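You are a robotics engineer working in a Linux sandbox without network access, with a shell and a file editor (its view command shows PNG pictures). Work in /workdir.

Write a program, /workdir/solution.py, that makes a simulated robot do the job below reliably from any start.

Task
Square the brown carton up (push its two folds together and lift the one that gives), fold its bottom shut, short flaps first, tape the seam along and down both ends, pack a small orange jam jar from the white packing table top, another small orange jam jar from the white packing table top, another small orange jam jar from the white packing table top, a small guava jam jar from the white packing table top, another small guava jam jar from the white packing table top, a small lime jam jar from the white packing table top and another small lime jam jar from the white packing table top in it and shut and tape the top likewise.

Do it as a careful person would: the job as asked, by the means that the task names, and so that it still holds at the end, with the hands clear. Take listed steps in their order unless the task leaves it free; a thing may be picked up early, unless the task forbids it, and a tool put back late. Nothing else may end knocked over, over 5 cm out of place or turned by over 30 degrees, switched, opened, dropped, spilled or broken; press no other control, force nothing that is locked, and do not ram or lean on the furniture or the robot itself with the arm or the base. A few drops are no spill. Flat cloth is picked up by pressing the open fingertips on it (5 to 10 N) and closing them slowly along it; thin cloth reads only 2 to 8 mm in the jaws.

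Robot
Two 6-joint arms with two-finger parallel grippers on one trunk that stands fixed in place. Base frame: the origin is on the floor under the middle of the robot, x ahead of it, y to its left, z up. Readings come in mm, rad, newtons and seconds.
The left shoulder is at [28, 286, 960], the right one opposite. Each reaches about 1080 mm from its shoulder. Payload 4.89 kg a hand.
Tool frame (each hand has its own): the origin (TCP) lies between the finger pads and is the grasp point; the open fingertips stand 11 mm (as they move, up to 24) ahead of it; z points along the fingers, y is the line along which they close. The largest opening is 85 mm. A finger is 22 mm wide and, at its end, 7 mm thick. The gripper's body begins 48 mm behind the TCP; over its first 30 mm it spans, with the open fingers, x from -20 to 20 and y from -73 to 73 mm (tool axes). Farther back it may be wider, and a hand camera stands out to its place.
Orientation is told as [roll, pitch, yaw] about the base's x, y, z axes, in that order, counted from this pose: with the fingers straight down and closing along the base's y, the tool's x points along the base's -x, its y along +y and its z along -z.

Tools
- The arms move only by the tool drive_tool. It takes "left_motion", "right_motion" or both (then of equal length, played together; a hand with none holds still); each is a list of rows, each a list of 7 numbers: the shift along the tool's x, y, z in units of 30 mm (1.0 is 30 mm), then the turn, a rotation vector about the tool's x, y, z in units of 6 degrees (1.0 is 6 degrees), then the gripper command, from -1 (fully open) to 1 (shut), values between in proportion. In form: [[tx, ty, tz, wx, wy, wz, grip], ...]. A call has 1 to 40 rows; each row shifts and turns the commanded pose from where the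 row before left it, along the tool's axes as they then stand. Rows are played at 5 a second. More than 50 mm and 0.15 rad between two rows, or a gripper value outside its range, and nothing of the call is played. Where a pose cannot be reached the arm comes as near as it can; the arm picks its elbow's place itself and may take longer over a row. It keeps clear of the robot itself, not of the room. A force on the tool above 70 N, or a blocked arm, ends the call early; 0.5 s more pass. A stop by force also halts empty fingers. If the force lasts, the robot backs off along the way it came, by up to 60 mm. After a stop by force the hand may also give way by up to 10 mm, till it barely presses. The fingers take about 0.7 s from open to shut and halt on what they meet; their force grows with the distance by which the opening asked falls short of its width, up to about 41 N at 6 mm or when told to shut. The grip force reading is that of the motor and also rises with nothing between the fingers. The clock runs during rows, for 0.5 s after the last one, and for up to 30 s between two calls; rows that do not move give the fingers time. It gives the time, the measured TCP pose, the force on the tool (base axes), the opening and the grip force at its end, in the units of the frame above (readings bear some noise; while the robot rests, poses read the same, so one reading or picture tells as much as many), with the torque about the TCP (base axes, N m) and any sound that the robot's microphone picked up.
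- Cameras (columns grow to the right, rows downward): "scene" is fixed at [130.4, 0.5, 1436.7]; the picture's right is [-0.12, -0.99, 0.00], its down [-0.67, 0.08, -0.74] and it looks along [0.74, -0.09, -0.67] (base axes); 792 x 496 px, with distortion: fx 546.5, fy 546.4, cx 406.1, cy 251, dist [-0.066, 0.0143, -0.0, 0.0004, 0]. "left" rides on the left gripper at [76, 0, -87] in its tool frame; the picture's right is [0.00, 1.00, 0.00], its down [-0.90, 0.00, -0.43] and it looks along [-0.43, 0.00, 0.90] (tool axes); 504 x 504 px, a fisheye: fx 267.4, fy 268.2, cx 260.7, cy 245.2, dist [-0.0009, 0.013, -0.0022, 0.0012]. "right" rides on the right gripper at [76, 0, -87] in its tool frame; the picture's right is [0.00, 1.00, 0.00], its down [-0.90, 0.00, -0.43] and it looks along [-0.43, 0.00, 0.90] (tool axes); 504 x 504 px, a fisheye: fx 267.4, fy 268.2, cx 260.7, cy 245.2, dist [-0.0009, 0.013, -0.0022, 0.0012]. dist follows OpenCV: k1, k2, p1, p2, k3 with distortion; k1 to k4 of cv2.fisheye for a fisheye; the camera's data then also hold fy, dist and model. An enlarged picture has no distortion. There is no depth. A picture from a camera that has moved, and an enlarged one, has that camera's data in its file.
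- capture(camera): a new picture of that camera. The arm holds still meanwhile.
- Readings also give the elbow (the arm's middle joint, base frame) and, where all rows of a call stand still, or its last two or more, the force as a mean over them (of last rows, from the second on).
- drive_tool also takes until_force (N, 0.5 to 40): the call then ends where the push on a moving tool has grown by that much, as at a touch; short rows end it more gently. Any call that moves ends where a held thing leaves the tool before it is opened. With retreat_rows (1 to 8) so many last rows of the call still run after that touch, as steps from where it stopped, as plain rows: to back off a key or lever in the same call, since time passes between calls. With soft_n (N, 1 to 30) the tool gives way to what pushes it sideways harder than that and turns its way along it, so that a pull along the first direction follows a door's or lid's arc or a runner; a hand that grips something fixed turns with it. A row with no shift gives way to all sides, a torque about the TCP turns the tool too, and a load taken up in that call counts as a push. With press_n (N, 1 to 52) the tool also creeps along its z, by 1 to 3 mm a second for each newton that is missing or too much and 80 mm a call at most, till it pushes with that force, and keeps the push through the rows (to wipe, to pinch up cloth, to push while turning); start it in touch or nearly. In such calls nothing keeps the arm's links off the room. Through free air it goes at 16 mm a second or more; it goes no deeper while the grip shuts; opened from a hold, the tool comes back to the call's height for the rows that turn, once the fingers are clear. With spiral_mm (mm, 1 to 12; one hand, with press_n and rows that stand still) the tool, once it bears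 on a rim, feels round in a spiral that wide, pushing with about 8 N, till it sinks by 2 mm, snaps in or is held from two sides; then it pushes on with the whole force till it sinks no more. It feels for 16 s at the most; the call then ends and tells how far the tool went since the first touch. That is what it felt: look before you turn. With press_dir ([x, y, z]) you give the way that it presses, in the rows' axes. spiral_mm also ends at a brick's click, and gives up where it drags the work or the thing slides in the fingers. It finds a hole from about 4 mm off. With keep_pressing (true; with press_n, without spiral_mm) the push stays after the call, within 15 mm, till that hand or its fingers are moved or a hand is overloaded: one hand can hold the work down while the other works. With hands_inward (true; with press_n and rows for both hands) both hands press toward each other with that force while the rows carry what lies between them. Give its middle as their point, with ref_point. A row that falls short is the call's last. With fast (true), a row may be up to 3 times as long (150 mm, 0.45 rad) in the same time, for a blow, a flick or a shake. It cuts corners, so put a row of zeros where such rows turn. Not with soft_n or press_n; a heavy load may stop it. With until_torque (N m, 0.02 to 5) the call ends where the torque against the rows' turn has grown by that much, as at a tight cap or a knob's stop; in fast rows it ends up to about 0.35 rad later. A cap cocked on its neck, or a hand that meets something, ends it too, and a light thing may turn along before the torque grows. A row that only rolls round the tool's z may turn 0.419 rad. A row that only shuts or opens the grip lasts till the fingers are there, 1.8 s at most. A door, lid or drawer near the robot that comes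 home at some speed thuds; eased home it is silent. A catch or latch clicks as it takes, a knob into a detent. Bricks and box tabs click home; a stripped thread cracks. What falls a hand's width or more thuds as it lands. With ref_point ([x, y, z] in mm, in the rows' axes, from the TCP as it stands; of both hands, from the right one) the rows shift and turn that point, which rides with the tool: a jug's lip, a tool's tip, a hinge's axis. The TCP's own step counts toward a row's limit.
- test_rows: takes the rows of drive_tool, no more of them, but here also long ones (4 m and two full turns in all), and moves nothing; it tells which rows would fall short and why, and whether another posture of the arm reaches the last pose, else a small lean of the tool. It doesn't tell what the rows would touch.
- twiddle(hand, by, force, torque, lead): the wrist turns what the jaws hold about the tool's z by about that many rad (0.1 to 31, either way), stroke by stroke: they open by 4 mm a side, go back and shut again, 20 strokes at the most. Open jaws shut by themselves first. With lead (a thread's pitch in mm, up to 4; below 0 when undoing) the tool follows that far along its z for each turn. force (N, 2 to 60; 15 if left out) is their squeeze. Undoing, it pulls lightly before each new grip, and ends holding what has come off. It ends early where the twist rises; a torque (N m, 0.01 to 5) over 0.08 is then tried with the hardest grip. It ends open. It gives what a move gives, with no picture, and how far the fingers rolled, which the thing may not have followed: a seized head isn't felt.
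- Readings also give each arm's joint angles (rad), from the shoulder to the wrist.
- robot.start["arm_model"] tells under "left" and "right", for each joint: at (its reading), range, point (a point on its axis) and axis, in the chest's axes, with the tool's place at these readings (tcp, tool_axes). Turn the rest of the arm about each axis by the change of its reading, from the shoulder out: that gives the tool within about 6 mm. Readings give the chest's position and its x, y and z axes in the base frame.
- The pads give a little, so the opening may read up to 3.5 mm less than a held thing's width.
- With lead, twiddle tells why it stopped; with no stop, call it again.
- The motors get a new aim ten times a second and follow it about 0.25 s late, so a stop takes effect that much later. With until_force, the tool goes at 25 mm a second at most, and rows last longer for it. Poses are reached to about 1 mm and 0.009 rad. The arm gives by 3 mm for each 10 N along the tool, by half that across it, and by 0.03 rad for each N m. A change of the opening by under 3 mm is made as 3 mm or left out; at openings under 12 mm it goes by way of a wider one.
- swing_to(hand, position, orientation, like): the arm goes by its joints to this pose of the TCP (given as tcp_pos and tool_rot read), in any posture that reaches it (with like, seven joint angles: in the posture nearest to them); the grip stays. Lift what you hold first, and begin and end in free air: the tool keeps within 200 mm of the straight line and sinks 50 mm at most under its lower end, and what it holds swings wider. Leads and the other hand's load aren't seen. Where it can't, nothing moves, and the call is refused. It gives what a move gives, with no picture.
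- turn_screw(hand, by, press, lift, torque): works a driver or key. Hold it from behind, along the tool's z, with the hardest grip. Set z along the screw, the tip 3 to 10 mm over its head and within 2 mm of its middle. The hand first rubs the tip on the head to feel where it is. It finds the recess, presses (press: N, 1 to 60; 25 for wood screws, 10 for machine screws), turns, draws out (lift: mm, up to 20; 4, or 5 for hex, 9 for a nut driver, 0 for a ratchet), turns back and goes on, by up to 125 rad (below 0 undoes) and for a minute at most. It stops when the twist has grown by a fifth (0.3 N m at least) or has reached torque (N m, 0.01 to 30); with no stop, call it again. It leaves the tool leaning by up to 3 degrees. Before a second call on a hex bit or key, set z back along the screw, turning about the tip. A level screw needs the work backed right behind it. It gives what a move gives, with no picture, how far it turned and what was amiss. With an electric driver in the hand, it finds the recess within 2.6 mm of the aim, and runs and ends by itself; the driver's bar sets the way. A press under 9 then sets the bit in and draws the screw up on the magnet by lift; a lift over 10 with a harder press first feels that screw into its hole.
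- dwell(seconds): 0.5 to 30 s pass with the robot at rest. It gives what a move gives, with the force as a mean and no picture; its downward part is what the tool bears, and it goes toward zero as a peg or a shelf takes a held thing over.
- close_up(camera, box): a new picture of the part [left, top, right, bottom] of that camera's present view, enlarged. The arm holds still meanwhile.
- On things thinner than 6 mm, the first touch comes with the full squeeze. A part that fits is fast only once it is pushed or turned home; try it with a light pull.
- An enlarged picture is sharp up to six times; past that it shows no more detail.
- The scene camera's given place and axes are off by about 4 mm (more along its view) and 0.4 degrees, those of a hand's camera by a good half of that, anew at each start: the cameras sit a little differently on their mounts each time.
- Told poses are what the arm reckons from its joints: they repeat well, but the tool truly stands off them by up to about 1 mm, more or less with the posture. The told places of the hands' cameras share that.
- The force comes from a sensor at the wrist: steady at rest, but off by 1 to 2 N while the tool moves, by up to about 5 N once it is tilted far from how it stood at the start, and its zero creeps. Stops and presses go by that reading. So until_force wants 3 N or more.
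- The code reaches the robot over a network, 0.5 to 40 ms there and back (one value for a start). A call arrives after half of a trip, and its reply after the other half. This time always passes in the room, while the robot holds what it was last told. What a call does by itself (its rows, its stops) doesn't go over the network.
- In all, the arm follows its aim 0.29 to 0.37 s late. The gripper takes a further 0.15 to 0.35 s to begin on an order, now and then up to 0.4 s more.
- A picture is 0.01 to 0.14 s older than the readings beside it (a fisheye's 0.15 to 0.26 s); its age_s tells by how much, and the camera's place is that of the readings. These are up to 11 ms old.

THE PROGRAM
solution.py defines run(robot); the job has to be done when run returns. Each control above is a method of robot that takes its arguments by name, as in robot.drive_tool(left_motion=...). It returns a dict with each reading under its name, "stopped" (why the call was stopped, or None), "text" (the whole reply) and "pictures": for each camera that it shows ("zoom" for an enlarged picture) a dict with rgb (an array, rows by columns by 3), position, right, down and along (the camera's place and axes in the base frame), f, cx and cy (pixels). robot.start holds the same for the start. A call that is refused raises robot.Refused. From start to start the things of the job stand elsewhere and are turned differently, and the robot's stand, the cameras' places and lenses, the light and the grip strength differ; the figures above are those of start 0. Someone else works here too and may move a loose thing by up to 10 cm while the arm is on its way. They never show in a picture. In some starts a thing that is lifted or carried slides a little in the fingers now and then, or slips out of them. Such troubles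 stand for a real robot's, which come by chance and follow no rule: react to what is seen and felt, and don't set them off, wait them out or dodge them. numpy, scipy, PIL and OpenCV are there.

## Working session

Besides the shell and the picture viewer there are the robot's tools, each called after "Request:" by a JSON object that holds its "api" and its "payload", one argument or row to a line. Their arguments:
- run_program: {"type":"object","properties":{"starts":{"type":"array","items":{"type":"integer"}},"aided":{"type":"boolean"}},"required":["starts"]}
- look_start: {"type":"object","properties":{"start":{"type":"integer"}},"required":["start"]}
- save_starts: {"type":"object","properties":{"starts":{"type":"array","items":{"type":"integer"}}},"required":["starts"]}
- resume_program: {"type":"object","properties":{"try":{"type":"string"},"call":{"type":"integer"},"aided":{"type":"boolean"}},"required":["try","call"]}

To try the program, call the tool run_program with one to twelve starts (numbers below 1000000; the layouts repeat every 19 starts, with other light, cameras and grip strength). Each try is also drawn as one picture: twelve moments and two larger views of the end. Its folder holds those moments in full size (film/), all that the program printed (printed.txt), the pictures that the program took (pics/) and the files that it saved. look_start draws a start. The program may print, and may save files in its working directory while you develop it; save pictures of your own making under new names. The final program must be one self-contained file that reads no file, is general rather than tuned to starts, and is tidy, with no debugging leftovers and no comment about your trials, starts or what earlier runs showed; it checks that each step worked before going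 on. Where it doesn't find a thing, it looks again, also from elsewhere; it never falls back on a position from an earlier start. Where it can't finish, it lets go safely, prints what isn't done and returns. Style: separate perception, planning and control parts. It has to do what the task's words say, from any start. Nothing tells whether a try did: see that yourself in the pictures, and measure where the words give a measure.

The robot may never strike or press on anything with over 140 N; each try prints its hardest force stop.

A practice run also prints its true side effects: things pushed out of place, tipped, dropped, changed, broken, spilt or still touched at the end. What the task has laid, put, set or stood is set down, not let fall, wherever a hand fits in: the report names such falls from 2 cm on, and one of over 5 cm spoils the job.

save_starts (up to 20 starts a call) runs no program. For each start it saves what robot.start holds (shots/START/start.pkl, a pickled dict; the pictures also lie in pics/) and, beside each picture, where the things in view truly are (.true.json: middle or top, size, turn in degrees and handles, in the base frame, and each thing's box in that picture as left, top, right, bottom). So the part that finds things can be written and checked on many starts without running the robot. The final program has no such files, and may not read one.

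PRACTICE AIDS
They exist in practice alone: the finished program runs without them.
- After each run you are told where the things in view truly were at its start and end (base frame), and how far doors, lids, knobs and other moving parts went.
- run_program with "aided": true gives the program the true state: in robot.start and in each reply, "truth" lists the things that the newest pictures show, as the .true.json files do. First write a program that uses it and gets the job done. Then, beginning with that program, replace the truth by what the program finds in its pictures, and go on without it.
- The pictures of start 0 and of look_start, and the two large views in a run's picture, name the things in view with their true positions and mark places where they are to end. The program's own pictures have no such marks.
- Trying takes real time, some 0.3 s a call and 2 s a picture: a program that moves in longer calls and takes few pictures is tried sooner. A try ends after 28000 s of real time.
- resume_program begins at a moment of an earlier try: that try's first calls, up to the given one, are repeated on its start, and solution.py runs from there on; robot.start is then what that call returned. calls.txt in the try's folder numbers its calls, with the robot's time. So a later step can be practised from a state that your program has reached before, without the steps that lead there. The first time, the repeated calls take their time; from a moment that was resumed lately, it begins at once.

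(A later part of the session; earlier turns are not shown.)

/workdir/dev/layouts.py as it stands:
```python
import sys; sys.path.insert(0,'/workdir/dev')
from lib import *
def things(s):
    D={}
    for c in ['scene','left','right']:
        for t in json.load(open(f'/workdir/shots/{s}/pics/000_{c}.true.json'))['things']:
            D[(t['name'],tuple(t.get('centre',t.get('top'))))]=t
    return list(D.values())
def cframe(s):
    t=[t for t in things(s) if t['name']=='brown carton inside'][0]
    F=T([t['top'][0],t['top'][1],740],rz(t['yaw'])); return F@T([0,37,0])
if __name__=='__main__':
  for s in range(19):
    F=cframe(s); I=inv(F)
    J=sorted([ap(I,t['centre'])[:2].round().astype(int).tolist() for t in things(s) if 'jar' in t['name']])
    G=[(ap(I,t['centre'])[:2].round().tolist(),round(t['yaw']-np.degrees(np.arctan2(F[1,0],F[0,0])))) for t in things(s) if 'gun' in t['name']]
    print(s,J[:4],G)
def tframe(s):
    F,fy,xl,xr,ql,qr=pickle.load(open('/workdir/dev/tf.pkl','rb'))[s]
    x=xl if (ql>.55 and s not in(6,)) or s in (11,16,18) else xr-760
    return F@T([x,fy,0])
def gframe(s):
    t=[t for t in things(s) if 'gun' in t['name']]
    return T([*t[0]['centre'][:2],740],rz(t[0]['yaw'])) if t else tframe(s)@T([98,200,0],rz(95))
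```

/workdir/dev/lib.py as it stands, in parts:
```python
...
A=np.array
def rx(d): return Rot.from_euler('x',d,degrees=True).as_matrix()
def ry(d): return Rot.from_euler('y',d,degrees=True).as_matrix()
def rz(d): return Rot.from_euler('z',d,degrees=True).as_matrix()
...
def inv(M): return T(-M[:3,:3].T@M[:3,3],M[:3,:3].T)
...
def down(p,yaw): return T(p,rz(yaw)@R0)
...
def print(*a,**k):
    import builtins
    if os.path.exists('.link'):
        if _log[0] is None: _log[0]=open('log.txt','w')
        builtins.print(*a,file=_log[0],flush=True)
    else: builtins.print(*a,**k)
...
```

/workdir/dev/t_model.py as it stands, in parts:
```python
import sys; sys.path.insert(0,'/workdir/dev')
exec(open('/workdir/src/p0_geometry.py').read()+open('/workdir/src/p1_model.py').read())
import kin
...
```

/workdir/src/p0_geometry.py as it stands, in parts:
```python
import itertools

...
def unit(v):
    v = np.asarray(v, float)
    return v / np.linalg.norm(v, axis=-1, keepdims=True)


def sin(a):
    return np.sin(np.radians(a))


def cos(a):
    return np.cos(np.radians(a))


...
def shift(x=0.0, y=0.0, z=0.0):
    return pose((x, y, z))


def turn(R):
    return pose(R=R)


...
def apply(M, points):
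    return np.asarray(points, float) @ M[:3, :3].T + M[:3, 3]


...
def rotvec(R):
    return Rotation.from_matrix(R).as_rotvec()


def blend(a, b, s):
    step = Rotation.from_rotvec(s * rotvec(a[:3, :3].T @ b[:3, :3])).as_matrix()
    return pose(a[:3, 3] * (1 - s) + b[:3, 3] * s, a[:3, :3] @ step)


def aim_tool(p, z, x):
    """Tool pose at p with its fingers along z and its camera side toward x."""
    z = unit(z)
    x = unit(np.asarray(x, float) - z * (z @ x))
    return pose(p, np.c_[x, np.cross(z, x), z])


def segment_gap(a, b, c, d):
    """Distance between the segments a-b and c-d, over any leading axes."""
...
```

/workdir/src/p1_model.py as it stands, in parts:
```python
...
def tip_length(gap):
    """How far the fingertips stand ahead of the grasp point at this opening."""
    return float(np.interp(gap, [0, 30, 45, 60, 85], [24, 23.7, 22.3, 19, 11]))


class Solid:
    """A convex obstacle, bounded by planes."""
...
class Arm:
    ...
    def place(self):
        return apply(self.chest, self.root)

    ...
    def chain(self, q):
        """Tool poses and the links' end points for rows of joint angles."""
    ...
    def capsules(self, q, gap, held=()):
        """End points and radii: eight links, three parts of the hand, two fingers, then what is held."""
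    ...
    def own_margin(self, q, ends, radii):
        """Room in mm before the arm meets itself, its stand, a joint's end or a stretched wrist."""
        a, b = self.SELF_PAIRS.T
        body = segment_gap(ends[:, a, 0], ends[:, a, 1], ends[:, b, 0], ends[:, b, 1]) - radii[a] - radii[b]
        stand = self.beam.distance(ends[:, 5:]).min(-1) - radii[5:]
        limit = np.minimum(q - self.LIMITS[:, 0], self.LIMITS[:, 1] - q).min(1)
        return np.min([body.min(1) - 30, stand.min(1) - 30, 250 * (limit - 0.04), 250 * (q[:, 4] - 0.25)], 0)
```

```bash
cd /workdir && cat > src/p2_room.py <<'E'


# ----------------------------------------------------------------------------
# Planning: the room that a motion has, and routes through free air
# ----------------------------------------------------------------------------

class Plan:
    """Named strokes of one hand or both; its first stroke is a start in free air."""

    def __init__(self, gaps, touch=(), held=None, **notes):
        self.gaps, self.touch, self.held, self.notes, self.strokes = gaps, touch, held or {}, notes, []

    def add(self, name, paths, **pace):
        self.strokes.append((name, {h: np.reshape(p, (-1, 4, 4)) for h, p in paths.items()}, pace))
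        return self

    @property
    def start(self):
        return {h: p[0] for h, p in self.strokes[0][1].items()}

    def frames(self):
        """The poses of the hands at every waypoint."""
        rows = {h: [p] for h, p in self.start.items()}
        for _, paths, _ in self.strokes[1:]:
            for i in range(max(map(len, paths.values()))):
                for h, row in rows.items():
                    row.append(paths[h][min(i, len(paths[h]) - 1)] if h in paths else row[-1])
        return {h: np.array(row) for h, row in rows.items()}


class Room:
    """What the arms have to keep clear of; margins are mm beyond the least clearance."""

    AMPLE = 15.0
    ALONG = np.linspace(0, 1, 7)[:, None]
    FIRST_HAND, FIRST_FINGER = 7, 11

    def __init__(self, chest):
        self.arms = {h: Arm(h, chest) for h in HANDS}
        self.solids = {}

    def margins(self, joints, gaps, held, touch=()):
        """Margin at every row of joint angles; hands and what they hold may meet the solids in touch."""
        found, shapes = [], []
        for h, q in joints.items():
            arm = self.arms[h]
            ends, radii = arm.capsules(q, gaps[h], held.get(h, ()))
            keep = np.where(np.arange(len(radii)) < self.FIRST_HAND, 12.0, 2.0)
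            shapes.append((ends, radii + keep))
            found.append(arm.own_margin(q, ends, radii))
            points = ends[:, :, :1] + self.ALONG * (ends[:, :, 1:] - ends[:, :, :1])
            for name, solids in self.solids.items():
                last = None if name not in touch else self.FIRST_FINGER if name == 'table' else self.FIRST_HAND
                parts = slice(arm.FIRST_MOVING, last)
                for solid in solids:
                    found.append((solid.distance(points[:, parts]).min(-1) - (radii + keep)[parts]).min(-1))
        if len(shapes) == 2:
            (a, ra), (b, rb) = shapes
            apart = segment_gap(a[:, :, None, 0], a[:, :, None, 1], b[:, None, :, 0], b[:, None, :, 1]) - ra[:, None] - rb
            apart[:, self.FIRST_HAND:, self.FIRST_HAND:] += self.AMPLE
            found.append(apart.min((1, 2)))
        return np.min(found, 0)

    def margin(self, plan, place=None, others=None):
        """The least margin of a plan, moved to place if given, beside other hands at these joint angles."""
        joints, least = {}, np.inf
        for h, poses in plan.frames().items():
            joints[h], beyond = self.arms[h].joints(poses if place is None else place @ poses)
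            least = min(least, -beyond.max() - 5)
            if np.abs(np.diff(joints[h], axis=0)).max(initial=0) > 2.0:
                return -500.0
        if least < -50:
            return least
        gaps, count = dict(plan.gaps), len(joints[h])
        for h, (q, gap) in (others or {}).items():
            if h not in joints:
                joints[h], gaps[h] = np.tile(q, (count, 1)), gap
        return min(least, self.margins(joints, gaps, plan.held, plan.touch).min())

    def best(self, plans, place=None, others=None):
        """The first plan with ample margin, else the one with the most; and that margin."""
        choice, most = None, -np.inf
        for plan in plans:
            margin = self.margin(plan, place, others)
            if margin > most:
                choice, most = plan, margin
            if most >= self.AMPLE:
                break
        return choice, min(most, self.AMPLE)

    def route(self, start, goal, gaps, held):
        """Joint paths of both arms from start to goal, or None."""
        goal = {h: goal.get(h, start[h]) for h in HANDS}
        ends = self.margins({h: np.array([start[h], goal[h]]) for h in HANDS}, gaps, held)
        chance = np.random.default_rng(0)
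        for attempt in range(400):
            spread = min(30.0 + 4 * attempt, 260.0) if attempt else 0.0
            knots = {h: self.detour(h, start[h], goal[h], spread, chance) for h in HANDS}
            steps = np.max([np.abs(np.diff(k, axis=0)) @ (30, 30, 20, 12, 10, 4) for k in knots.values()], 0)
            at = np.r_[0, np.cumsum(steps + 0.1)]
            samples = np.linspace(0, at[-1], int(at[-1]) + 2)
            path = {h: np.array([np.interp(samples, at, k[:, j]) for j in range(6)]).T for h, k in knots.items()}
            wanted = np.min([ends[0] - 3 + 2 * samples, ends[1] - 3 + 2 * samples[::-1], 0 * samples + 10], 0)
            if (self.margins(path, gaps, held) >= wanted).all():
                return path
        return None

    def detour(self, hand, start, goal, spread, chance):
        """Four knots from start to goal; the inner two lie off the straight way by about spread, mostly higher."""
        if not spread or np.array_equal(start, goal):
            return np.linspace(start, goal, 4)
        arm = self.arms[hand]
        inner = start + np.sort(np.clip(chance.uniform(-0.4, 1.4, 2), 0, 1))[:, None] * (goal - start)
        poses = arm.chain(inner)[0]
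        poses[:, :3, 3] += spread * (chance.normal(size=(2, 3)) * (0.4, 0.4, 0.3) + (0, 0, 0.7))
        inner[:, :5] = arm.joints(poses)[0][:, :5]
        return np.vstack([start, inner, goal])
E
cat > src/p3_things.py <<'E'


# ----------------------------------------------------------------------------
# The shapes of the things
# ----------------------------------------------------------------------------

LONG, WIDE, CARD = 210.0, 140.0, 3.5
FLAP_END = 114.0                      # from the middle of the walls to the edge of a straight flap
HINGE = 39.0                          # from the middle of the walls to a short flap's hinge
LID = HINGE + 5.75                    # from the middle of the walls to the outside of the shut long flaps
FLAPS = {'near': (0, 106.75, 0, 72.0), 'far': (180, 106.75, 0, 72.0),       # heading, distance, height, length
         'right': (90, 71.75, 4, 71.0), 'left': (-90, 71.75, 4, 71.0)}
JAR_RADIUS, JAR_HEIGHT = 21.5, 52.0
JAR_ORDER = ['orange'] * 3 + ['guava'] * 2 + ['lime'] * 2
JAR_PLACES = [(56, 23), (56, -23), (-56, 23), (-56, -23), (0, 46), (0, -46), (0, 0)]
TABLE_SIZE = (760.0, 600.0)

GUN_GRIP = pose((-45, -15, 33), ry(-20) @ DOWN @ rz(180))
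GUN_ROLLER, ROLLER_RADIUS = vec(143.5, -47.6, 29), 12.0
GUN_PARTS = [((-140, -15, 29), (-30, -15, 29), 18), ((36, 11, 29), (36, 11, 29), 55), ((90, -30, 29), (135, -45, 29), 26)]


def hinge(top, flap):
    """A flap's hinge frame (x inward, z up); top lies between the upper short hinges, x along the seam."""
    angle, distance, height, _ = FLAPS[flap]
    return top @ pose((0, 0, height), rz(angle)) @ shift(-distance)


def table_solids():
    return [Solid(np.eye(4), (-20, -10, -80), (TABLE_SIZE[0] + 20, TABLE_SIZE[1], 0))]


def surroundings():
    """Space past the table's back and its far corner, where furniture may stand."""
    return [Solid(np.eye(4), (TABLE_SIZE[0] + 15, 110, -700), (2000, 2000, 170)),
            Solid(np.eye(4), (TABLE_SIZE[0] + 55, 150, -700), (2000, 2000, 255)),
            Solid(np.eye(4), (-1000, TABLE_SIZE[1] - 20, -700), (2000, 2000, 275))]


def leaflet_solids(foot):
    """The standing leaflet; foot lies in the middle of its front edge."""
    return [Solid(foot, (-215, -3, 0), (215, 200, 268), [(vec(0, -265, 110), vec(0, -3, 0))])]


def gun_solids(gun):
    return [Solid(gun, (-155, -28, 0), (-15, -2, 48)), Solid(gun, (-16, -42, 0), (90, 64, 58)),
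            Solid(gun, (90, -64, 0), (155, -10, 58))]


def jar_solids(places):
    return [Solid(shift(*p[:2]), (-20, -20, 0), (20, 20, JAR_HEIGHT)) for p in places]


def carton_solids(top, opened=0.0, shut=False):
    """An upright carton whose upper flaps are shut, or lean outward by opened."""
    out, up = (0, 8) if shut else (72 * sin(opened), 6 + 72 * cos(max(opened - 15, 0)))
    return [Solid(top, (-110 - out, -75, -160), (110 + out, 75, up)), Solid(top, (-110, -75 - out, 0), (110, 75 + out, up))]


def carried(frame, parts):
    """Capsules given in a thing's frame, as seen from the tool that holds it at frame."""
    return [(apply(inv(frame), a), apply(inv(frame), b), r) for a, b, r in parts]
E
cat > src/p4_plans.py <<'E'


# ----------------------------------------------------------------------------
# Planning: the motions of each step, each in several variants
# ----------------------------------------------------------------------------

def raised(poses, height):
    return {h: shift(z=height) @ M for h, M in poses.items()}


def together(waypoints):
    return {h: [w[h] for w in waypoints] for h in waypoints[0]}


def slide_plans(flat, goal):
    """Both hands press on the flat carton and slide it; flat lies under its lower long wall."""
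    for spins in itertools.product((0, 180), repeat=2):
        def at(frame, z):
            return {h: frame @ pose((x, 0, z + top + tip_length(60)), DOWN @ rz(s))
                    for h, x, top, s in zip(HANDS, (-50, 170), (9, 12), spins)}
        plan = Plan(dict.fromkeys(HANDS, 60), ('table', 'carton')).add('start', at(flat, 90))
        plan.add('lower', at(flat, 8)).add('press', at(flat, -3), speed=25, rest=1)
        plan.add('slide', at(goal, -3), speed=60, spin=15)
        yield plan.add('leave', at(goal, 70))


SQUARE_SHIFT, OVERBEND = 90.0, 141.0


def fold_tips(flat, corner, slope, push, spins):
    """Fingertip edges on both folds, with the carton's corner at this angle and its lower wall at this slope."""
    along, normal = vec(cos(corner - slope), 0, sin(corner - slope)), vec(-sin(corner - slope), 0, cos(corner - slope))
    foot = vec(LONG / 2 + np.interp(corner, [25, 80], [0, SQUARE_SHIFT]), 0, CARD + np.interp(slope, [0, 10], [0, 3]))
    lean = np.interp(corner, [35, 95], [0, 30])
    left = foot + LONG * vec(-cos(slope), 0, sin(slope)) + CARD * normal + lean / 3 * along
    left[2] = max(left[2] - np.interp(corner, [35, 60], [5.5, 0]), 1.5 + 2 * FINGER * sin(lean))
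    right = foot + WIDE * along - CARD * normal
    right[2] = max(1.5, right[2] - np.interp(corner, [15, 60], [6, 16]))
    right[0] += 16 * np.tan(np.radians(max(corner - slope - 90, 0))) - push
    return {'left': flat @ pose(left, ry(-lean)) @ pose((-FINGER, 0, tip_length(30)), DOWN @ rz(spins[0])),
            'right': flat @ pose(right) @ pose((FINGER, 0, tip_length(30)), DOWN @ rz(spins[1]))}


def square_plan(flat, spins, slack=0.0):
    """Push the folds together, lift the right one, and bend on past square so that the carton stays open."""
    def at(corner, slope=0):
        push = np.interp(corner, [2, 8, 16, 30, 50], [slack + 25, slack + 22, slack + 8, slack, 0])
        return fold_tips(flat, corner, slope, push, spins)

    def moved(poses, left, right):
        return {h: pose(flat[:3, :3] @ d) @ poses[h] for h, d in zip(HANDS, (left, right))}

    on = fold_tips(flat, 2, 0, 0, spins)
    beside = moved(on, (-8, 0, 0), (8, 0, 0))
    slopes = np.linspace(0, OVERBEND - 95, 8)
    plan = Plan(dict.fromkeys(HANDS, 30), ('table', 'carton'), spins=spins).add('start', raised(beside, 80))
    plan.add('lower', raised(beside, 12)).add('beside', beside, speed=40).add('beside', {'left': on['left']}, speed=25)
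    plan.add('touch', {'right': fold_tips(flat, 2, 0, 18, spins)['right']}, speed=12, until_force=6)
    plan.add('push', {'right': at(2)['right']}, speed=25)
    plan.add('lift', together([at(c) for c in (5, 8, 12, 16)]), speed=60, rest=2)
    plan.add('open', together([at(c) for c in range(20, 96, 5)]), speed=60, rest=1)
    plan.add('bend', together([at(95 + s, s) for s in slopes[1:]]), speed=60, rest=8)
    plan.add('back', together([at(95 + s, s) for s in slopes[-2::-1]]), speed=60)
    clear = moved(at(95), (-20, 0, 10), (40, 0, 0))
    plan.add('leave', clear, speed=40)
    return plan.add('leave', moved(clear, (-25, 0, 60), (0, 0, 50)))


def square_plans(flat):
    return (square_plan(flat, (0, s)) for s in (0, 180))


def stand_plans(lying, top):
    """The left hand pinches the left bottom flap and stands the carton on its top flaps.

    lying is the carton's middle, x along its long walls and y toward its top flaps."""
    standing = top @ pose((0, 0, -HINGE), rx(-90))
    way = [blend(lying, standing, s) for s in np.linspace(0, 1, 10)]
    for M in way:
        M[2, 3] = np.abs(M[2, :3]) @ (LONG / 2 + CARD, FLAP_END, WIDE / 2 + CARD) + 10
    for pitch, side in itertools.product((55, 40), (1, -1)):
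        grip = aim_tool((-FLAPS['near'][1], -92, -15), (0, sin(pitch), -cos(pitch)), (0, -side, 0))
        plan = Plan({'left': 50}, ('carton',), grip=grip, way=way).add('start', {'left': lying @ grip @ shift(z=-90)})
        plan.add('reach', {'left': lying @ grip}, speed=80)
        plan.add('turn', {'left': [M @ grip for M in way]}, speed=100, spin=35)
        plan.add('set', {'left': standing @ grip}, speed=20)
        yield plan.add('leave', {'left': standing @ grip @ shift(z=-80)})


def flap_tip(frame, angle, radius, lean, clear=0.0, side=0.0, gap=0.0, spin=0, pad=False):
    """Tool pose that holds a flap at this angle from outside; frame is its hinge and the hand leans outward.

    The push comes from the edge of the fingertips or, with pad, from the pad of the outer finger."""
    half = 3.5 if pad else FINGER
    along, normal = vec(sin(angle), 0, cos(angle)), vec(-cos(angle), 0, sin(angle))
    across, finger = vec(cos(lean), 0, sin(lean)), vec(-sin(lean), 0, cos(lean))
    if angle + lean >= 0:
        tip = radius * along + (CARD / 2 + clear + half * abs(normal @ across)) * normal
    else:
        tip = 72 * along - (72 - radius) * finger - (CARD / 2 + clear + half) * across
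    tip = tip + (0, side, 0) + (gap / 2 + half) * pad * across
    return frame @ pose(tip, ry(-lean)) @ pose((0, 0, tip_length(gap)), DOWN @ rz(spin))


def sweep(opened, last):
    """The angles that a flap passes from where it stands."""
    first = -opened - 12 if opened else 0
    return np.linspace(first, last, int((last - first) / 10) + 2)


def short_flap_plans(top, opened):
    """Both hands fold the short flaps; the right one, wide open, then holds them both down."""
    for (mine, other, side), spin, (turned, lean) in itertools.product(
            (('near', 'far', -20), ('far', 'near', 20)), (-90, 90), ((0, 15), (180, 15), (0, 0), (180, 0))):
        def right(angle, lean=25, clear=0):
            radius = np.interp(angle, [50, 90], [55, 60.5])
            return flap_tip(hinge(top, mine), angle, radius, lean, clear, side, 85, spin, pad=True)

        def left(angle, clear=0):
            radius = np.interp(angle, [40, 90], [53, 47])
            return flap_tip(hinge(top, other), angle, radius, np.interp(angle, [0, 90], [lean, 40]), clear, spin=turned)

        angles = sweep(opened, 100)
        clear = 8 if opened else 22
        outside = {'left': left(angles[0], clear), 'right': right(angles[0], clear=clear)}
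        plan = Plan({'left': 0, 'right': 85}, ('carton',))
        plan.add('start', {h: M @ shift(z=-65) for h, M in outside.items()}).add('lower', outside, speed=100)
        plan.add('fold', {'left': [left(a) for a in angles], 'right': [right(a) for a in angles]}, speed=50, rest=1)
        plan.add('bridge', {'right': [right(97, a) for a in (15, 7, 0)] + [shift(z=-8) @ right(97, 0)]}, speed=50, rest=1)
        yield plan.add('leave', {'left': [left(70), left(70) @ shift(z=-70)]}, speed=120)


def long_flap_path(top, flap, opened, radii, lean, **tool):
    angles = sweep(opened, 90)
    clear = 8 if opened else 22

    def at(angle, clear=0):
        radius = np.interp(angle, [-20, 0, 30, 90], [55 if opened else radii[0], *radii])
        return flap_tip(hinge(top, flap), angle, radius, np.interp(angle, [0, 90], [lean, 45]), clear, **tool)

    return at(angles[0], clear) @ shift(z=-65), at(angles[0], clear), [at(a) for a in angles]


def left_flap_plans(top, opened):
    """The left hand folds the left long flap, from its middle, and stays on it."""
    for spin in (0, 180):
        above, outside, path = long_flap_path(top, 'left', opened, (67, 59, 42), 20, spin=spin)
        plan = Plan({'left': 0}, ('carton',)).add('start', {'left': above}).add('lower', {'left': outside}, speed=100)
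        plan.add('fold', {'left': path}, speed=40, rest=1)
        yield plan.add('press', {'left': shift(z=-8) @ path[-1]}, speed=30, rest=1)


def two_tips(top, first, second, lean, spin=0):
    """Tool pose with the fingertips' lower corners at two points, leaning to the right of their line."""
    first, second = vec(*first), vec(*second)
    along = unit(second - first)
    aside = unit(np.cross(along, UP))
    up = np.cross(aside, along)
    z, x = -(cos(lean) * up + sin(lean) * aside), cos(lean) * aside - sin(lean) * up
    gap = np.linalg.norm(second - first) - 7
    return top @ aim_tool((first + second) / 2 - FINGER * x - tip_length(gap) * z, z, x) @ turn(rz(spin))


def right_flap_plans(top, opened):
    """The right hand folds the right long flap, then holds both long flaps with a fingertip on each."""
    surface = LID - HINGE
    for spin in (0, 180):
        def hold(first, second, y=14):
            return two_tips(top, (25, y, surface + first), (75, -14, surface + second), 45, spin)

        above, outside, path = long_flap_path(top, 'right', opened, (67, 62, 57), 15, side=-50, gap=50, spin=spin)
        plan = Plan({'right': 50}, ('carton',), spin=spin).add('start', {'right': above})
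        plan.add('lower', {'right': outside}, speed=100).add('fold', {'right': path}, speed=45, rest=1)
        yield plan.add('hold', {'right': [hold(7, 0, -12), hold(7, 0), hold(-5, -5)]}, speed=40, spin=20, rest=2)


def aside_plan(top, spin):
    """The holding hand goes from across the seam to the edge of the right flap, out of the gun's way."""
    surface = LID - HINGE

    def across(z):
        return two_tips(top, (25, 14, surface + z), (75, -14, surface + z), 45, spin)

    def edge(z):
        return two_tips(top, (-28, -56, surface + z), (28, -56, surface + z), 50, spin)

    plan = Plan({'right': 50}, ('carton',)).add('start', {'right': across(-5)})
    plan.add('lift', {'right': across(6)}, speed=30).add('lift', {'right': [across(25), edge(20)]})
    plan.add('hold', {'right': edge(-5)}, speed=30, rest=1)
    return plan.add('leave', {'right': [edge(12), edge(12) @ shift(z=-70)]}, speed=80)


def seam_point(s):
    """The roller's middle and the carton's normal, s mm along the seam from the near wall's upper edge."""
    edge, rim = vec(-LONG / 2 - CARD, -CARD / 2), vec(-LONG / 2, LID - HINGE)
    marks = np.cumsum([ROLLER_RADIUS * np.radians(25), np.linalg.norm(rim - edge), ROLLER_RADIUS * np.radians(65)])
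    angle = np.interp(s, [0, *marks], [0, 25, 25, 90])
    normal = vec(-cos(angle), sin(angle))
    point = edge + (rim - edge) * np.interp(s, marks[:2], [0, 1]) + (max(s - marks[2], 0), min(s, 0))
    return point + ROLLER_RADIUS * normal, normal


SEAM_TOP = 27.1                       # where the flat part of the seam begins


def gun_pose(top, grip, centre, tilt, normal=(0, 0), push=0.0):
    """Tool pose that pushes the roller at centre (x, z) against normal; the gun's nose leads by tilt."""
    soft, normal = vec(cos(tilt + 10), sin(tilt + 10)), vec(*normal)
    x, z = vec(*centre) - push * (0.3 * normal + 1.6 * soft * (soft @ normal))
    R = ry(-tilt) @ np.c_[[0, 0, -1], [-1, 0, 0], [0, 1, 0]]
    return top @ pose(vec(x, 0, z) - R @ GUN_ROLLER, R) @ grip


def tape_plan(top, grip=GUN_GRIP):
    """The left hand rolls the tape up the near wall, along the seam and down the far wall, and cuts it."""
    def along(s, push=None):
        centre, normal = seam_point(s)
        push = np.interp(s, [10, 28], [4, 6]) if push is None else push
        return gun_pose(top, grip, centre, np.interp(s, [-25, 10, 40, 150, 240], [0, -25, -35, -35, -50]), normal, push)

    def wall(z, push, tilt=-50):
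        return gun_pose(top, grip, (LONG / 2 + CARD + ROLLER_RADIUS, z), tilt, (1, 0), push)

    plan = Plan({'left': 22}, ('carton',), {'left': carried(grip, GUN_PARTS)})
    plan.add('start', {'left': pose(top[:3, :3] @ (-35, 0, 25)) @ along(-38, -6)}).add('near', {'left': along(-38, -6)})
    plan.add('on', {'left': along(-38)}, speed=20, rest=2)
    plan.add('up', {'left': [along(s) for s in (-28, -20, -14, -8, -4, 0, 2.5, 5, 7.5, 10, 12.5, 15, 17.5, 20, 22.5, 25,
                                                28, 32, 38, 45)]}, speed=35, spin=15, rest=1)
    plan.add('along', {'left': [along(s) for s in np.linspace(60, SEAM_TOP + LONG, 8)]}, speed=45, spin=15, rest=1)
    plan.add('over', {'left': [gun_pose(top, grip, c, -50) for c in ((125, 22), (134, 12))] + [wall(-8, -5)]}, speed=40)
    plan.add('down', {'left': wall(-8, 4)}, speed=20, rest=1).add('down', {'left': wall(-52, 4)}, speed=22, rest=1)
    for tilt in (-45, -40, -35, -30):
        plan.add(f'cut {tilt}', {'left': wall(-52, 4, tilt)}, speed=40, spin=15, rest=1)
    away = pose(top[:3, :3] @ (28, 0, 0)) @ wall(-52, 4, -40)
    return plan.add('leave', {'left': away}, speed=30).add('leave', {'left': shift(z=90) @ away}, speed=100)


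def gun_plan(gun, grip=GUN_GRIP):
    """Straight down onto the gun's handle, and up with it; the same way puts it back."""
    at = gun @ grip
    plan = Plan({'left': 55}, ('gun',)).add('start', {'left': at @ shift(z=-90)})
    return plan.add('reach', {'left': at}, speed=100).add('lift', {'left': shift(z=110) @ at}, speed=100)


def side_tips(middle, angle, push, lean):
    """Both hands' fingertips on the long walls; the hands stand off at this angle about the carton's y."""
    out, tips = vec(sin(angle), 0, cos(angle)), {}
    for h, normal in zip(HANDS, (vec(0, 1, 0), vec(0, -1, 0))):
        z, x = -(sin(lean) * normal + cos(lean) * out), sin(lean) * out - cos(lean) * normal
        tips[h] = middle @ aim_tool((WIDE / 2 + CARD - push) * normal - FINGER * x - tip_length(50) * z, z, x)
    return tips


def tip_over_plans(start, goal, heights):
    """Both hands take the carton by its long walls and give it a quarter turn about the line between them.

    start and goal lie on the table under it; heights are those of its middle before and after."""
    for (first, way), lean in itertools.product(((-60, 1), (30, -1), (-45, 1), (45, -1), (-75, 1), (15, -1), (-30, 1),
                                                 (60, -1), (-15, 1), (75, -1)), (50, 58)):
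        def at(s, push, clear=0):
            middle = blend(start, goal, s) @ shift(z=heights[0] * cos(90 * s) + heights[1] * sin(90 * s) + clear)
            return side_tips(middle, first + way * 90 * s, push, lean)

        plan = Plan(dict.fromkeys(HANDS, 50), ('carton',), way=way).add('start', at(0, -40, 50))
        plan.add('reach', at(0, -14), speed=120).add('squeeze', at(0, 2), speed=20, rest=2)
        plan.add('turn', together([at(s, 2, 12) for s in np.linspace(0, 1, 10)]), speed=80, spin=25)
        plan.add('set', at(1, 2), speed=20, rest=1).add('leave', at(1, -20), speed=40)
        yield plan.add('leave', at(1, -45, 70))


SPREAD = 92.0


def spread_plans(top, pair):
    """Both hands bend two facing flaps outward, so that the hand has room inside the carton."""
    for flaps, leans, spins in itertools.product((pair, pair[::-1]), ((20, 20), (5, 25), (25, 5)),
                                                 itertools.product((0, 180), repeat=2)):
        def at(angle, clear=0):
            tips = {}
            for h, flap, lean, spin in zip(HANDS, flaps, leans, spins):
                along, normal = vec(-sin(angle), 0, cos(angle)), vec(cos(angle), 0, sin(angle))
                tip = 56 * along + (CARD / 2 + clear + FINGER * cos(angle - lean)) * normal
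                tips[h] = hinge(top, flap) @ pose(tip, ry(-lean)) @ pose((0, 0, tip_length(0)), DOWN @ rz(spin))
            return tips

        plan = Plan(dict.fromkeys(HANDS, 0), ('carton',)).add('start', raised(at(0, 18), 50)).add('lower', at(0, 18), speed=80)
        plan.add('bend', together([at(a) for a in np.linspace(0, SPREAD, 10)]), speed=50, rest=8)
        yield plan.add('leave', together([at(65), at(45), raised(at(35), 50)]), speed=80)
E
cat > src/p6_control.py <<'E'


# ----------------------------------------------------------------------------
# Control: rows for the two arms
# ----------------------------------------------------------------------------

class Stopped(Trouble):
    """A motion ended before its last row."""


class Hands:
    """Drives both arms; poses are given in the work frame."""

    RATE, LONGEST, WIDEST, MOST_ROWS = 5.0, 48.0, 0.145, 40

    def __init__(self, robot):
        self.robot, self.reply, self.frame = robot, robot.start, np.eye(4)
        self.command = {h: self.measured(h) for h in HANDS}
        self.opening = dict.fromkeys(HANDS, 85.0)
        self.sounds = []

    def measured(self, hand):
        turned = Rotation.from_euler('xyz', self.reply[hand + '_tool_rot']).as_matrix()
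        return pose(self.reply[hand + '_tcp_pos'], turned @ DOWN)

    def pose(self, hand):
        return inv(self.frame) @ self.measured(hand)

    def aim(self, hand):
        return inv(self.frame) @ self.command[hand]

    def force(self, hand):
        return self.frame[:3, :3].T @ self.reply[hand + '_contact_force']

    def gap(self, hand):
        return self.reply[hand + '_finger_gap']

    def chest(self):
        return inv(self.frame) @ pose(self.reply['chest position'], np.transpose(self.reply['chest axes']))

    def call(self, control, **arguments):
        reply = getattr(self.robot, control)(**arguments)
        if 'left_tcp_pos' in reply:
            self.reply = reply
        self.sounds += [line for line in reply['text'].splitlines() if line.startswith('heard')]
        return reply

    def grip(self, gaps, rows=1):
        self.opening.update(gaps)
        self.call('drive_tool', **{h + '_motion': [self.row(h, np.eye(4))] * rows for h in gaps})

    def row(self, hand, step):
        grip = float(np.clip(1 - 2 * self.opening[hand] / 85, -1, 1))
        return [*map(float, step[:3, 3] / 30), *map(float, np.degrees(rotvec(step[:3, :3])) / 6), grip]

    def length(self, a, b, speed, spin):
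        """How many rows the step from pose a to pose b takes."""
        return max(np.linalg.norm(a[:3, 3] - b[:3, 3]) / min(speed / self.RATE, self.LONGEST),
                   np.linalg.norm(rotvec(a[:3, :3].T @ b[:3, :3])) / min(np.radians(spin) / self.RATE, self.WIDEST))

    def move(self, paths, speed=150.0, spin=40.0, rest=0, **options):
        """Go through the waypoints, all hands in step; tells whether a touch that was asked for ended it."""
        paths = {h: np.reshape(p, (-1, 4, 4)) for h, p in paths.items()}
        rows = {h: [self.aim(h)] for h in paths}
        for i in range(max(map(len, paths.values()))):
            steps = {h: (rows[h][-1], p[min(i, len(p) - 1)]) for h, p in paths.items()}
            count = max(1, int(np.ceil(max(self.length(a, b, speed, spin) for a, b in steps.values()) - 1e-6)))
            for h, (a, b) in steps.items():
                rows[h] += [blend(a, b, (j + 1) / count) for j in range(count)]
        return self.drive({h: r + [r[-1]] * rest for h, r in rows.items()}, **options)

    def follow(self, paths, speed=240.0, spin=42.0):
        """Run along finely sampled paths in as few rows as the pace allows."""
        count = len(next(iter(paths.values())))
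        at = np.cumsum([0] + [1e-6 + max(self.length(p[i], p[i + 1], speed, spin) for p in paths.values())
                              for i in range(count - 1)])
        marks = np.interp(np.linspace(0, at[-1], int(at[-1] / 0.97) + 2)[1:], at, np.arange(count))
        index = np.minimum(marks.astype(int), count - 2)
        self.move({h: [blend(p[i], p[i + 1], m - i) for i, m in zip(index, marks)] for h, p in paths.items()}, speed, spin)

    def drive(self, poses, **options):
        count = len(next(iter(poses.values()))) - 1
        for first in range(0, count, self.MOST_ROWS):
            last = min(first + self.MOST_ROWS, count)
            rows = {h + '_motion': [self.row(h, inv(p[i]) @ p[i + 1]) for i in range(first, last)] for h, p in poses.items()}
            reply = self.call('drive_tool', **rows, **options)
            if reply['stopped'] or 'out of reach' in reply['text']:
                self.command = {h: self.measured(h) for h in HANDS}
                if 'until_force' in options and 'as was asked' in (reply['stopped'] or ''):
                    for h, p in poses.items():
                        self.command[h] = self.frame @ self.nearest(p[first:last + 1], self.pose(h))
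                    return True
                raise Stopped(reply['stopped'] or 'a pose was out of reach')
            self.command.update({h: self.frame @ p[last] for h, p in poses.items()})
        return False

    @staticmethod
    def nearest(poses, reached):
        """The pose on a path that lies nearest to the one reached."""
        line = [blend(a, b, s) for a, b in zip(poses, poses[1:]) for s in np.linspace(0, 1, 11)]
        return min(line, key=lambda M: np.linalg.norm((M - reached) * (60, 60, 60, 1)))

    def play(self, plan, *names):
        """Play a plan's strokes of these names, or all after its start."""
        touched = False
        for name, paths, pace in plan.strokes[1:]:
            if name in names or not names:
                touched = self.move(paths, **pace)
        return touched
E
cat > dev/devkit.py <<'E'
"""dev helpers on top of the final parts (exec'd after them)"""
import sys,os,pickle,glob,json,builtins
sys.path.insert(0,'/workdir/dev')
import layouts as LY, lib as LIB
np.set_printoptions(precision=1,suppress=True,linewidth=200)
log=LIB.print
def truth_room(s):
    F=LY.tframe(s); I=inv(F); room=Room(I@shift(0,0,960)); T=LY.things(s)
    L=[t for t in T if t['name']=='carton leaflet']
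    c=apply(I,L[0]['centre']) if L else vec(430,450,0)
    jars={}
    for t in T:
        if 'jar' in t['name']: jars[tuple(t['centre'])]=(t['name'].split()[1],apply(I,t['centre'])*(1,1,0))
    jars=list(jars.values()); gun=I@LY.gframe(s); flat=I@LY.cframe(s)
    room.solids=dict(table=table_solids(),around=surroundings(),leaflet=leaflet_solids(shift(c[0],c[1]-96)),gun=gun_solids(gun),jars=jar_solids([p for _,p in jars]))
    return F,room,gun,flat,jars
def why(room,plan,place=None,others=None):
    """which check binds"""
    out={}; J={}
    for h,P in plan.frames().items():
        q,b=room.arms[h].joints(P if place is None else place@P); J[h]=q; out[h[0]+' reach']=-b.max()-5
        e,r=room.arms[h].capsules(q,plan.gaps[h],plan.held.get(h,())); A=room.arms[h]
        out[h[0]+' self']=A.own_margin(q,e,r).min()
        lim=np.minimum(q-A.LIMITS[:,0],A.LIMITS[:,1]-q).min(0); out[h[0]+f' lim{lim.argmin()+1}']=250*(lim.min()-.04)-.01; out[h[0]+' q5']=250*(q[:,4].min()-.25)-.01
        if np.abs(np.diff(q,axis=0)).max(initial=0)>2: out[h[0]+' jump']=-500
        S=room.solids
        for n in S:
            room.solids={n:S[n]}; out[h[0]+' '+n]=room.margins({h:q},plan.gaps,plan.held,plan.touch).min()+.01
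        room.solids=S
    if len(J)==2:
        S=room.solids; room.solids={}; out['pair']=room.margins(J,plan.gaps,plan.held).min()+.02; room.solids=S
    k=min(out,key=out.get); return f'{k} {out[k]:.0f}'
E
cat > dev/final.py <<'E'
import glob
for _f in sorted(glob.glob('/workdir/src/p*.py'))+['/workdir/dev/devkit.py']: exec(compile(open(_f).read(),_f,'exec'))
E
cat > dev/t_feas.py <<'E'
import sys,time; sys.path.insert(0,'/workdir/dev')
from final import *
E4=np.eye(4)
def stages(z,opened):
    top=shift(z=z)
    return dict(short=list(short_flap_plans(top,opened)),left=list(left_flap_plans(top,opened)),right=list(right_flap_plans(top,opened)),tape=[tape_plan(top)],aside=[aside_plan(top,s) for s in (0,180)])
B=stages(153,0); Tp=stages(84,45); Tp['sl']=list(spread_plans(shift(z=84),('left','right'))); Tp['ss']=list(spread_plans(shift(z=84),('near','far')))
Fl=dict(f1=list(tip_over_plans(E4,E4,(114,108.5))),f2=list(tip_over_plans(E4,E4,(108.5,LID))))
for s in map(int,sys.argv[1:]):
    F,room,gun,flat,jars=truth_room(s); t=time.time()
    for hd in (30,45,60,75,90,105):
        K=pose((360,130,0),rz(hd)); o=[]
        for tag,S in (('B',B),('F',Fl),('T',Tp)):
            sol=room.solids; 
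            if tag=='T': room.solids={k:v for k,v in sol.items() if k!='jars'}
            for n,P in S.items():
                if n=='tape': room.solids={k:v for k,v in room.solids.items() if k!='gun'}
                p,m=room.best(P,K)
                if m<10: o.append(f'{tag}{n}:{why(room,p,K)}')
            room.solids=sol
        print(s,hd,' | '.join(o))
    print(round(time.time()-t,1))
E
python3 dev/t_feas.py 12 7 1 8 16
```

```text
12 30 Bshort:r lim3 -19 | Btape:l reach -137 | Ff1:l leaflet -26 | Ff2:l leaflet -53 | Tshort:r reach -3 | Ttape:l reach -122
12 45 Bshort:r reach -46 | Btape:l reach -43 | Ff1:l gun -19 | Ff2:l leaflet -28 | Tshort:l reach -30 | Ttape:l leaflet -53
12 60 Bshort:l lim3 -19 | Btape:l leaflet -23 | Ff2:l gun 4 | Tshort:l reach 5 | Ttape:l leaflet -53
12 75 Btape:l leaflet -29 | Ff2:l gun 7 | Ttape:l leaflet -53
12 90 Btape:l leaflet 2 | Ff1:l table -10 | Ff2:l table -15 | Ttape:l leaflet -24
12 105 Bright:r reach 2 | Baside:r lim3 -19 | Ff1:l jump -500 | Ff2:l jump -500 | Ttape:l leaflet -1 | Taside:r reach 1
3.2
7 30 Bshort:pair 5 | Btape:l reach -81 | Ff1:l leaflet -6 | Ff2:l leaflet -9 | Tshort:pair -20 | Ttape:l reach -65 | Tss:pair 7
7 45 Bshort:pair 9 | Btape:l lim3 -19 | Ff2:l leaflet -6 | Tshort:pair 9 | Ttape:l leaflet -53
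7 60 Btape:l leaflet -18 | Ff2:l leaflet 2 | Ttape:l leaflet -53
7 75 Btape:l leaflet -15 | Ff2:r jars -12 | Ttape:l leaflet -42
7 90 Bright:r lim3 -19 | Btape:l q5 -6 | Ff1:r reach -49 | Ff2:r reach -43 | Ttape:l q5 -6
7 105 Bright:r reach -52 | Baside:r reach -44 | Ff1:r reach -81 | Ff2:r reach -76 | Tright:r reach -31 | Taside:r reach -27
3.3
1 30 Btape:l reach -129 | Ff1:l leaflet -25 | Ff2:l leaflet -33 | Ttape:l reach -115
1 45 Bshort:pair -13 | Btape:l lim3 -19 | Ff1:l leaflet -7 | Ff2:l gun -9 | Tshort:pair -12 | Ttape:l leaflet -53
1 60 Bshort:pair -36 | Btape:l leaflet -49 | Ff2:l leaflet 7 | Tshort:l lim3 -19 | Ttape:l around -53
1 75 Btape:l around -38 | Ff2:r jars 0 | Ttape:l leaflet -42
1 90 Btape:l around 0 | Ff1:l lim6 -19 | Ff2:l lim6 -19 | Ttape:l leaflet -24
1 105 Ff1:l jump -500 | Ff2:l jump -500 | Ttape:l leaflet -0
3.1
8 30 Bright:r self -90 | Btape:l reach -244 | Baside:r reach -153 | Ff1:r lim2 -526 | Ff2:r lim2 -536 | Tright:r lim2 -155 | Ttape:l reach -231 | Taside:r jump -500 | Tsl:pair -50
8 45 Bright:r self -54 | Btape:l reach -170 | Baside:r self -104 | Ff1:r self -118 | Ff2:r self -118 | Tshort:pair 4 | Tright:r self -119 | Ttape:l reach -156 | Taside:r self -119 | Tsl:r self -42 | Tss:pair 10
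8 60 Bshort:pair 6 | Bright:r self -36 | Btape:l reach -67 | Baside:r self -70 | Ff1:r self -124 | Ff2:r self -130 | Tshort:pair -30 | Tright:r self -118 | Ttape:l reach -53 | Taside:r self -118 | Tsl:r self -7 | Tss:pair -18
8 75 Bshort:pair -42 | Bright:r self -10 | Btape:l leaflet -19 | Baside:r self -34 | Ff1:r self -43 | Ff2:r self -36 | Tshort:r self -52 | Tright:r self -74 | Ttape:l leaflet -53 | Taside:r self -74 | Tss:r self -43
8 90 Bshort:r reach -58 | Btape:l leaflet 2 | Ff1:l q5 -11 | Ff2:l gun -7 | Tshort:r lim2 -83 | Tright:r self -24 | Ttape:l self -36 | Taside:r self -24 | Tss:r self -49
8 105 Bshort:pair -68 | Ff1:l self -47 | Ff2:l self -52 | Tshort:pair -89 | Ttape:l self -33 | Tss:r self -121
4.6
16 30 Bright:r self -56 | Btape:l reach -274 | Baside:r jump -500 | Ff1:r lim2 -605 | Ff2:r lim2 -609 | Tright:r self -104 | Ttape:l reach -261 | Taside:r jump -500 | Tsl:r self -6
16 45 Bright:r self -49 | Btape:l reach -206 | Baside:r self -71 | Ff1:r self -119 | Ff2:r self -123 | Tright:r self -75 | Ttape:l reach -192 | Taside:r jump -500 | Tsl:r self 5
16 60 Bright:r self -29 | Btape:l reach -110 | Baside:r self -29 | Ff1:r self -130 | Ff2:r self -128 | Tright:r self -57 | Ttape:l reach -97 | Taside:r self -57
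16 75 Bshort:pair -17 | Bright:r self 7 | Btape:l leaflet -19 | Baside:r self 7 | Ff1:r self 10 | Ff2:r jars -12 | Tshort:pair -28 | Tright:r self -24 | Ttape:l leaflet -53 | Taside:r self -24 | Tss:pair -25
16 90 Bshort:l reach -37 | Btape:l leaflet 2 | Ff2:l gun 4 | Tshort:r self -56 | Ttape:l leaflet -24 | Tss:l reach -25
16 105 Bshort:pair -36 | Ff1:l lim6 -18 | Ff2:l lim6 -18 | Tshort:pair -69 | Ttape:l leaflet -1 | Tss:r self -22
4.1
```

```bash
cd /workdir && python3 - <<'E'
import re
s=open('src/p2_room.py').read()
s=s.replace('''    def frames(self):
        """The poses of the hands at every waypoint."""
''','''    def swapped(self):
        """The same motions with the hands' parts exchanged."""
        def swap(by_hand):
            return {OTHER[h]: value for h, value in by_hand.items()}

        plan = Plan(swap(self.gaps), self.touch, swap(self.held), **self.notes)
        plan.strokes = [(name, swap(paths), pace) for name, paths, pace in self.strokes]
        return plan

    @functools.cached_property
    def frames(self):
        """The poses of the hands at every waypoint."""
''').replace('plan.frames().items()','plan.frames.items()')
open('src/p2_room.py','w').write(s)
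s=open('src/p0_geometry.py').read()
s=s.replace("import itertools","import functools\nimport itertools").replace("DOWN = ","OTHER = {'left': 'right', 'right': 'left'}\nDOWN = ")
open('src/p0_geometry.py','w').write(s)
s=open('dev/devkit.py').read().replace('plan.frames().items()','plan.frames.items()'); open('dev/devkit.py','w').write(s)
E
cat > dev/t_feas.py <<'E'
import sys,time; sys.path.insert(0,'/workdir/dev')
from final import *
Room.AMPLE=30
E4=np.eye(4)
def stages(z,opened):
    top=shift(z=z)
    return dict(tape=[tape_plan(top)],aside=[aside_plan(top,s) for s in (0,180)],right=list(right_flap_plans(top,opened)),left=list(left_flap_plans(top,opened)),short=list(short_flap_plans(top,opened)))
sw=lambda S:{n:[p.swapped() for p in P] for n,P in S.items()}
B=stages(153,0); Tp=stages(84,45); Sp=dict(ss=list(spread_plans(shift(z=84),('near','far'))),sl=list(spread_plans(shift(z=84),('left','right'))))
Fl=dict(f2=list(tip_over_plans(E4,E4,(108.5,LID))),f1=list(tip_over_plans(E4,E4,(114,108.5))))
def search(room,S,hds,vmin,drop,things):
    best=(-100,None,'')
    for hd in hds:
      for u in (340,300,380,260,420,460):
        for dv in (0,25,50,90):
            v=108*abs(sin(hd))+73*abs(cos(hd))+vmin+dv; K=pose((u,v,0),rz(hd)); sol=room.solids; worst=(99,'')
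            box=Solid(K,(-110,-75,-1),(110,75,100))
            if len(things): worst=(box.distance(things).min()-21.5-10,'foot')
            for n,P in S.items():
                if worst[0]<=best[0]: break
                room.solids={k:x for k,x in sol.items() if k not in drop and not(n=='tape' and k=='gun')}
                p,m=room.best(P,K)
                if m<worst[0]: worst=(m,n+':'+why(room,p,K) if m>best[0] else '')
            room.solids=sol
            if worst[0]>best[0]: best=(worst[0],(u,round(v),hd),worst[1])
    return f'{best[0]:.0f} {best[1]} {best[2]}'
for s in map(int,sys.argv[1:]):
    F,room,gun,flat,jars=truth_room(s); t=time.time()
    G=apply(gun,[(-140,-15,0),(-80,-15,0),(-20,-15,0),(36,-20,0),(135,-42,0)]); J=np.vstack([[p for _,p in jars],G])
    L=range(60,136,10); Rr=range(190,291,10)
    print(s,'B L',search(room,B,L,5,(),J),'|| R',search(room,sw(B),Rr,5,(),J), '|| gunR',why(room,gun_plan(gun).swapped()))
    print(s,'T L',search(room,Tp,L,-10,('jars',),G),'|| R',search(room,sw(Tp),Rr,-10,('jars',),G),round(time.time()-t),flush=True)
E
(python3 dev/t_feas.py 12 7 1 3 10 > /tmp/a.txt &  python3 dev/t_feas.py 8 16 13 18 > /tmp/b.txt; wait); cat /tmp/a.txt /tmp/b.txt
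```

```text
12 B L 25 (260, 124, 100) tape:l leaflet 25 || R 29 (380, 121, 190) short:pair 29 || gunR r lim6 -10
12 T L 15 (300, 116, 110) tape:l table 15 || R 15 (380, 96, 200) tape:r table 15 14
7 B L 2 (300, 124, 80) tape:l q5 2 || R 27 (380, 96, 190) short:pair 27 || gunR r lim6 -8
7 T L 12 (460, 98, 90) tape:l leaflet 12 || R 15 (460, 106, 190) tape:r table 15 10
1 B L 29 (340, 131, 110) short:pair 29 || R 29 (300, 111, 200) short:pair 29 || gunR r lim6 0
1 T L 15 (300, 145, 120) tape:l table 15 || R 15 (380, 165, 220) tape:r table 15 10
3 B L 1 (340, 113, 90) tape:l q5 1 || R 27 (340, 96, 190) short:pair 27 || gunR r lim6 -28
3 T L 9 (420, 98, 90) tape:l leaflet 9 || R 15 (460, 81, 190) tape:r table 15 15
10 B L 8 (380, 124, 100) tape:l leaflet 8 || R 29 (340, 111, 200) short:pair 29 || gunR r lim6 4
10 T L 6 (340, 116, 110) tape:l leaflet 6 || R 15 (380, 120, 240) tape:r table 15 21
8 B L 23 (300, 225, 130) foot || R -19 (260, 225, 230) foot || gunR r table 12
8 T L -18 (460, 210, 130) short:r self -18 || R -57 (260, 171, 190) tape:r lim2 -143 21
16 B L 29 (340, 185, 130) short:pair 29 || R 7 (300, 220, 220) left:r self 7 || gunR r table 12
16 T L 5 (340, 210, 130) short:r self 5 || R -25 (260, 197, 210) foot 17
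13 B L 25 (300, 225, 130) foot || R -42 (260, 220, 220) tape:r self -42 || gunR r table 12
13 T L -14 (460, 170, 130) short:r self -14 || R -77 (300, 171, 190) tape:r self -119 15
18 B L 28 (300, 225, 130) tape:l leaflet 28 || R -20 (260, 225, 230) tape:r self -20 || gunR r table 12
18 T L -17 (460, 210, 130) tape:l leaflet -17 || R -55 (260, 171, 190) tape:r lim2 -132 22
```

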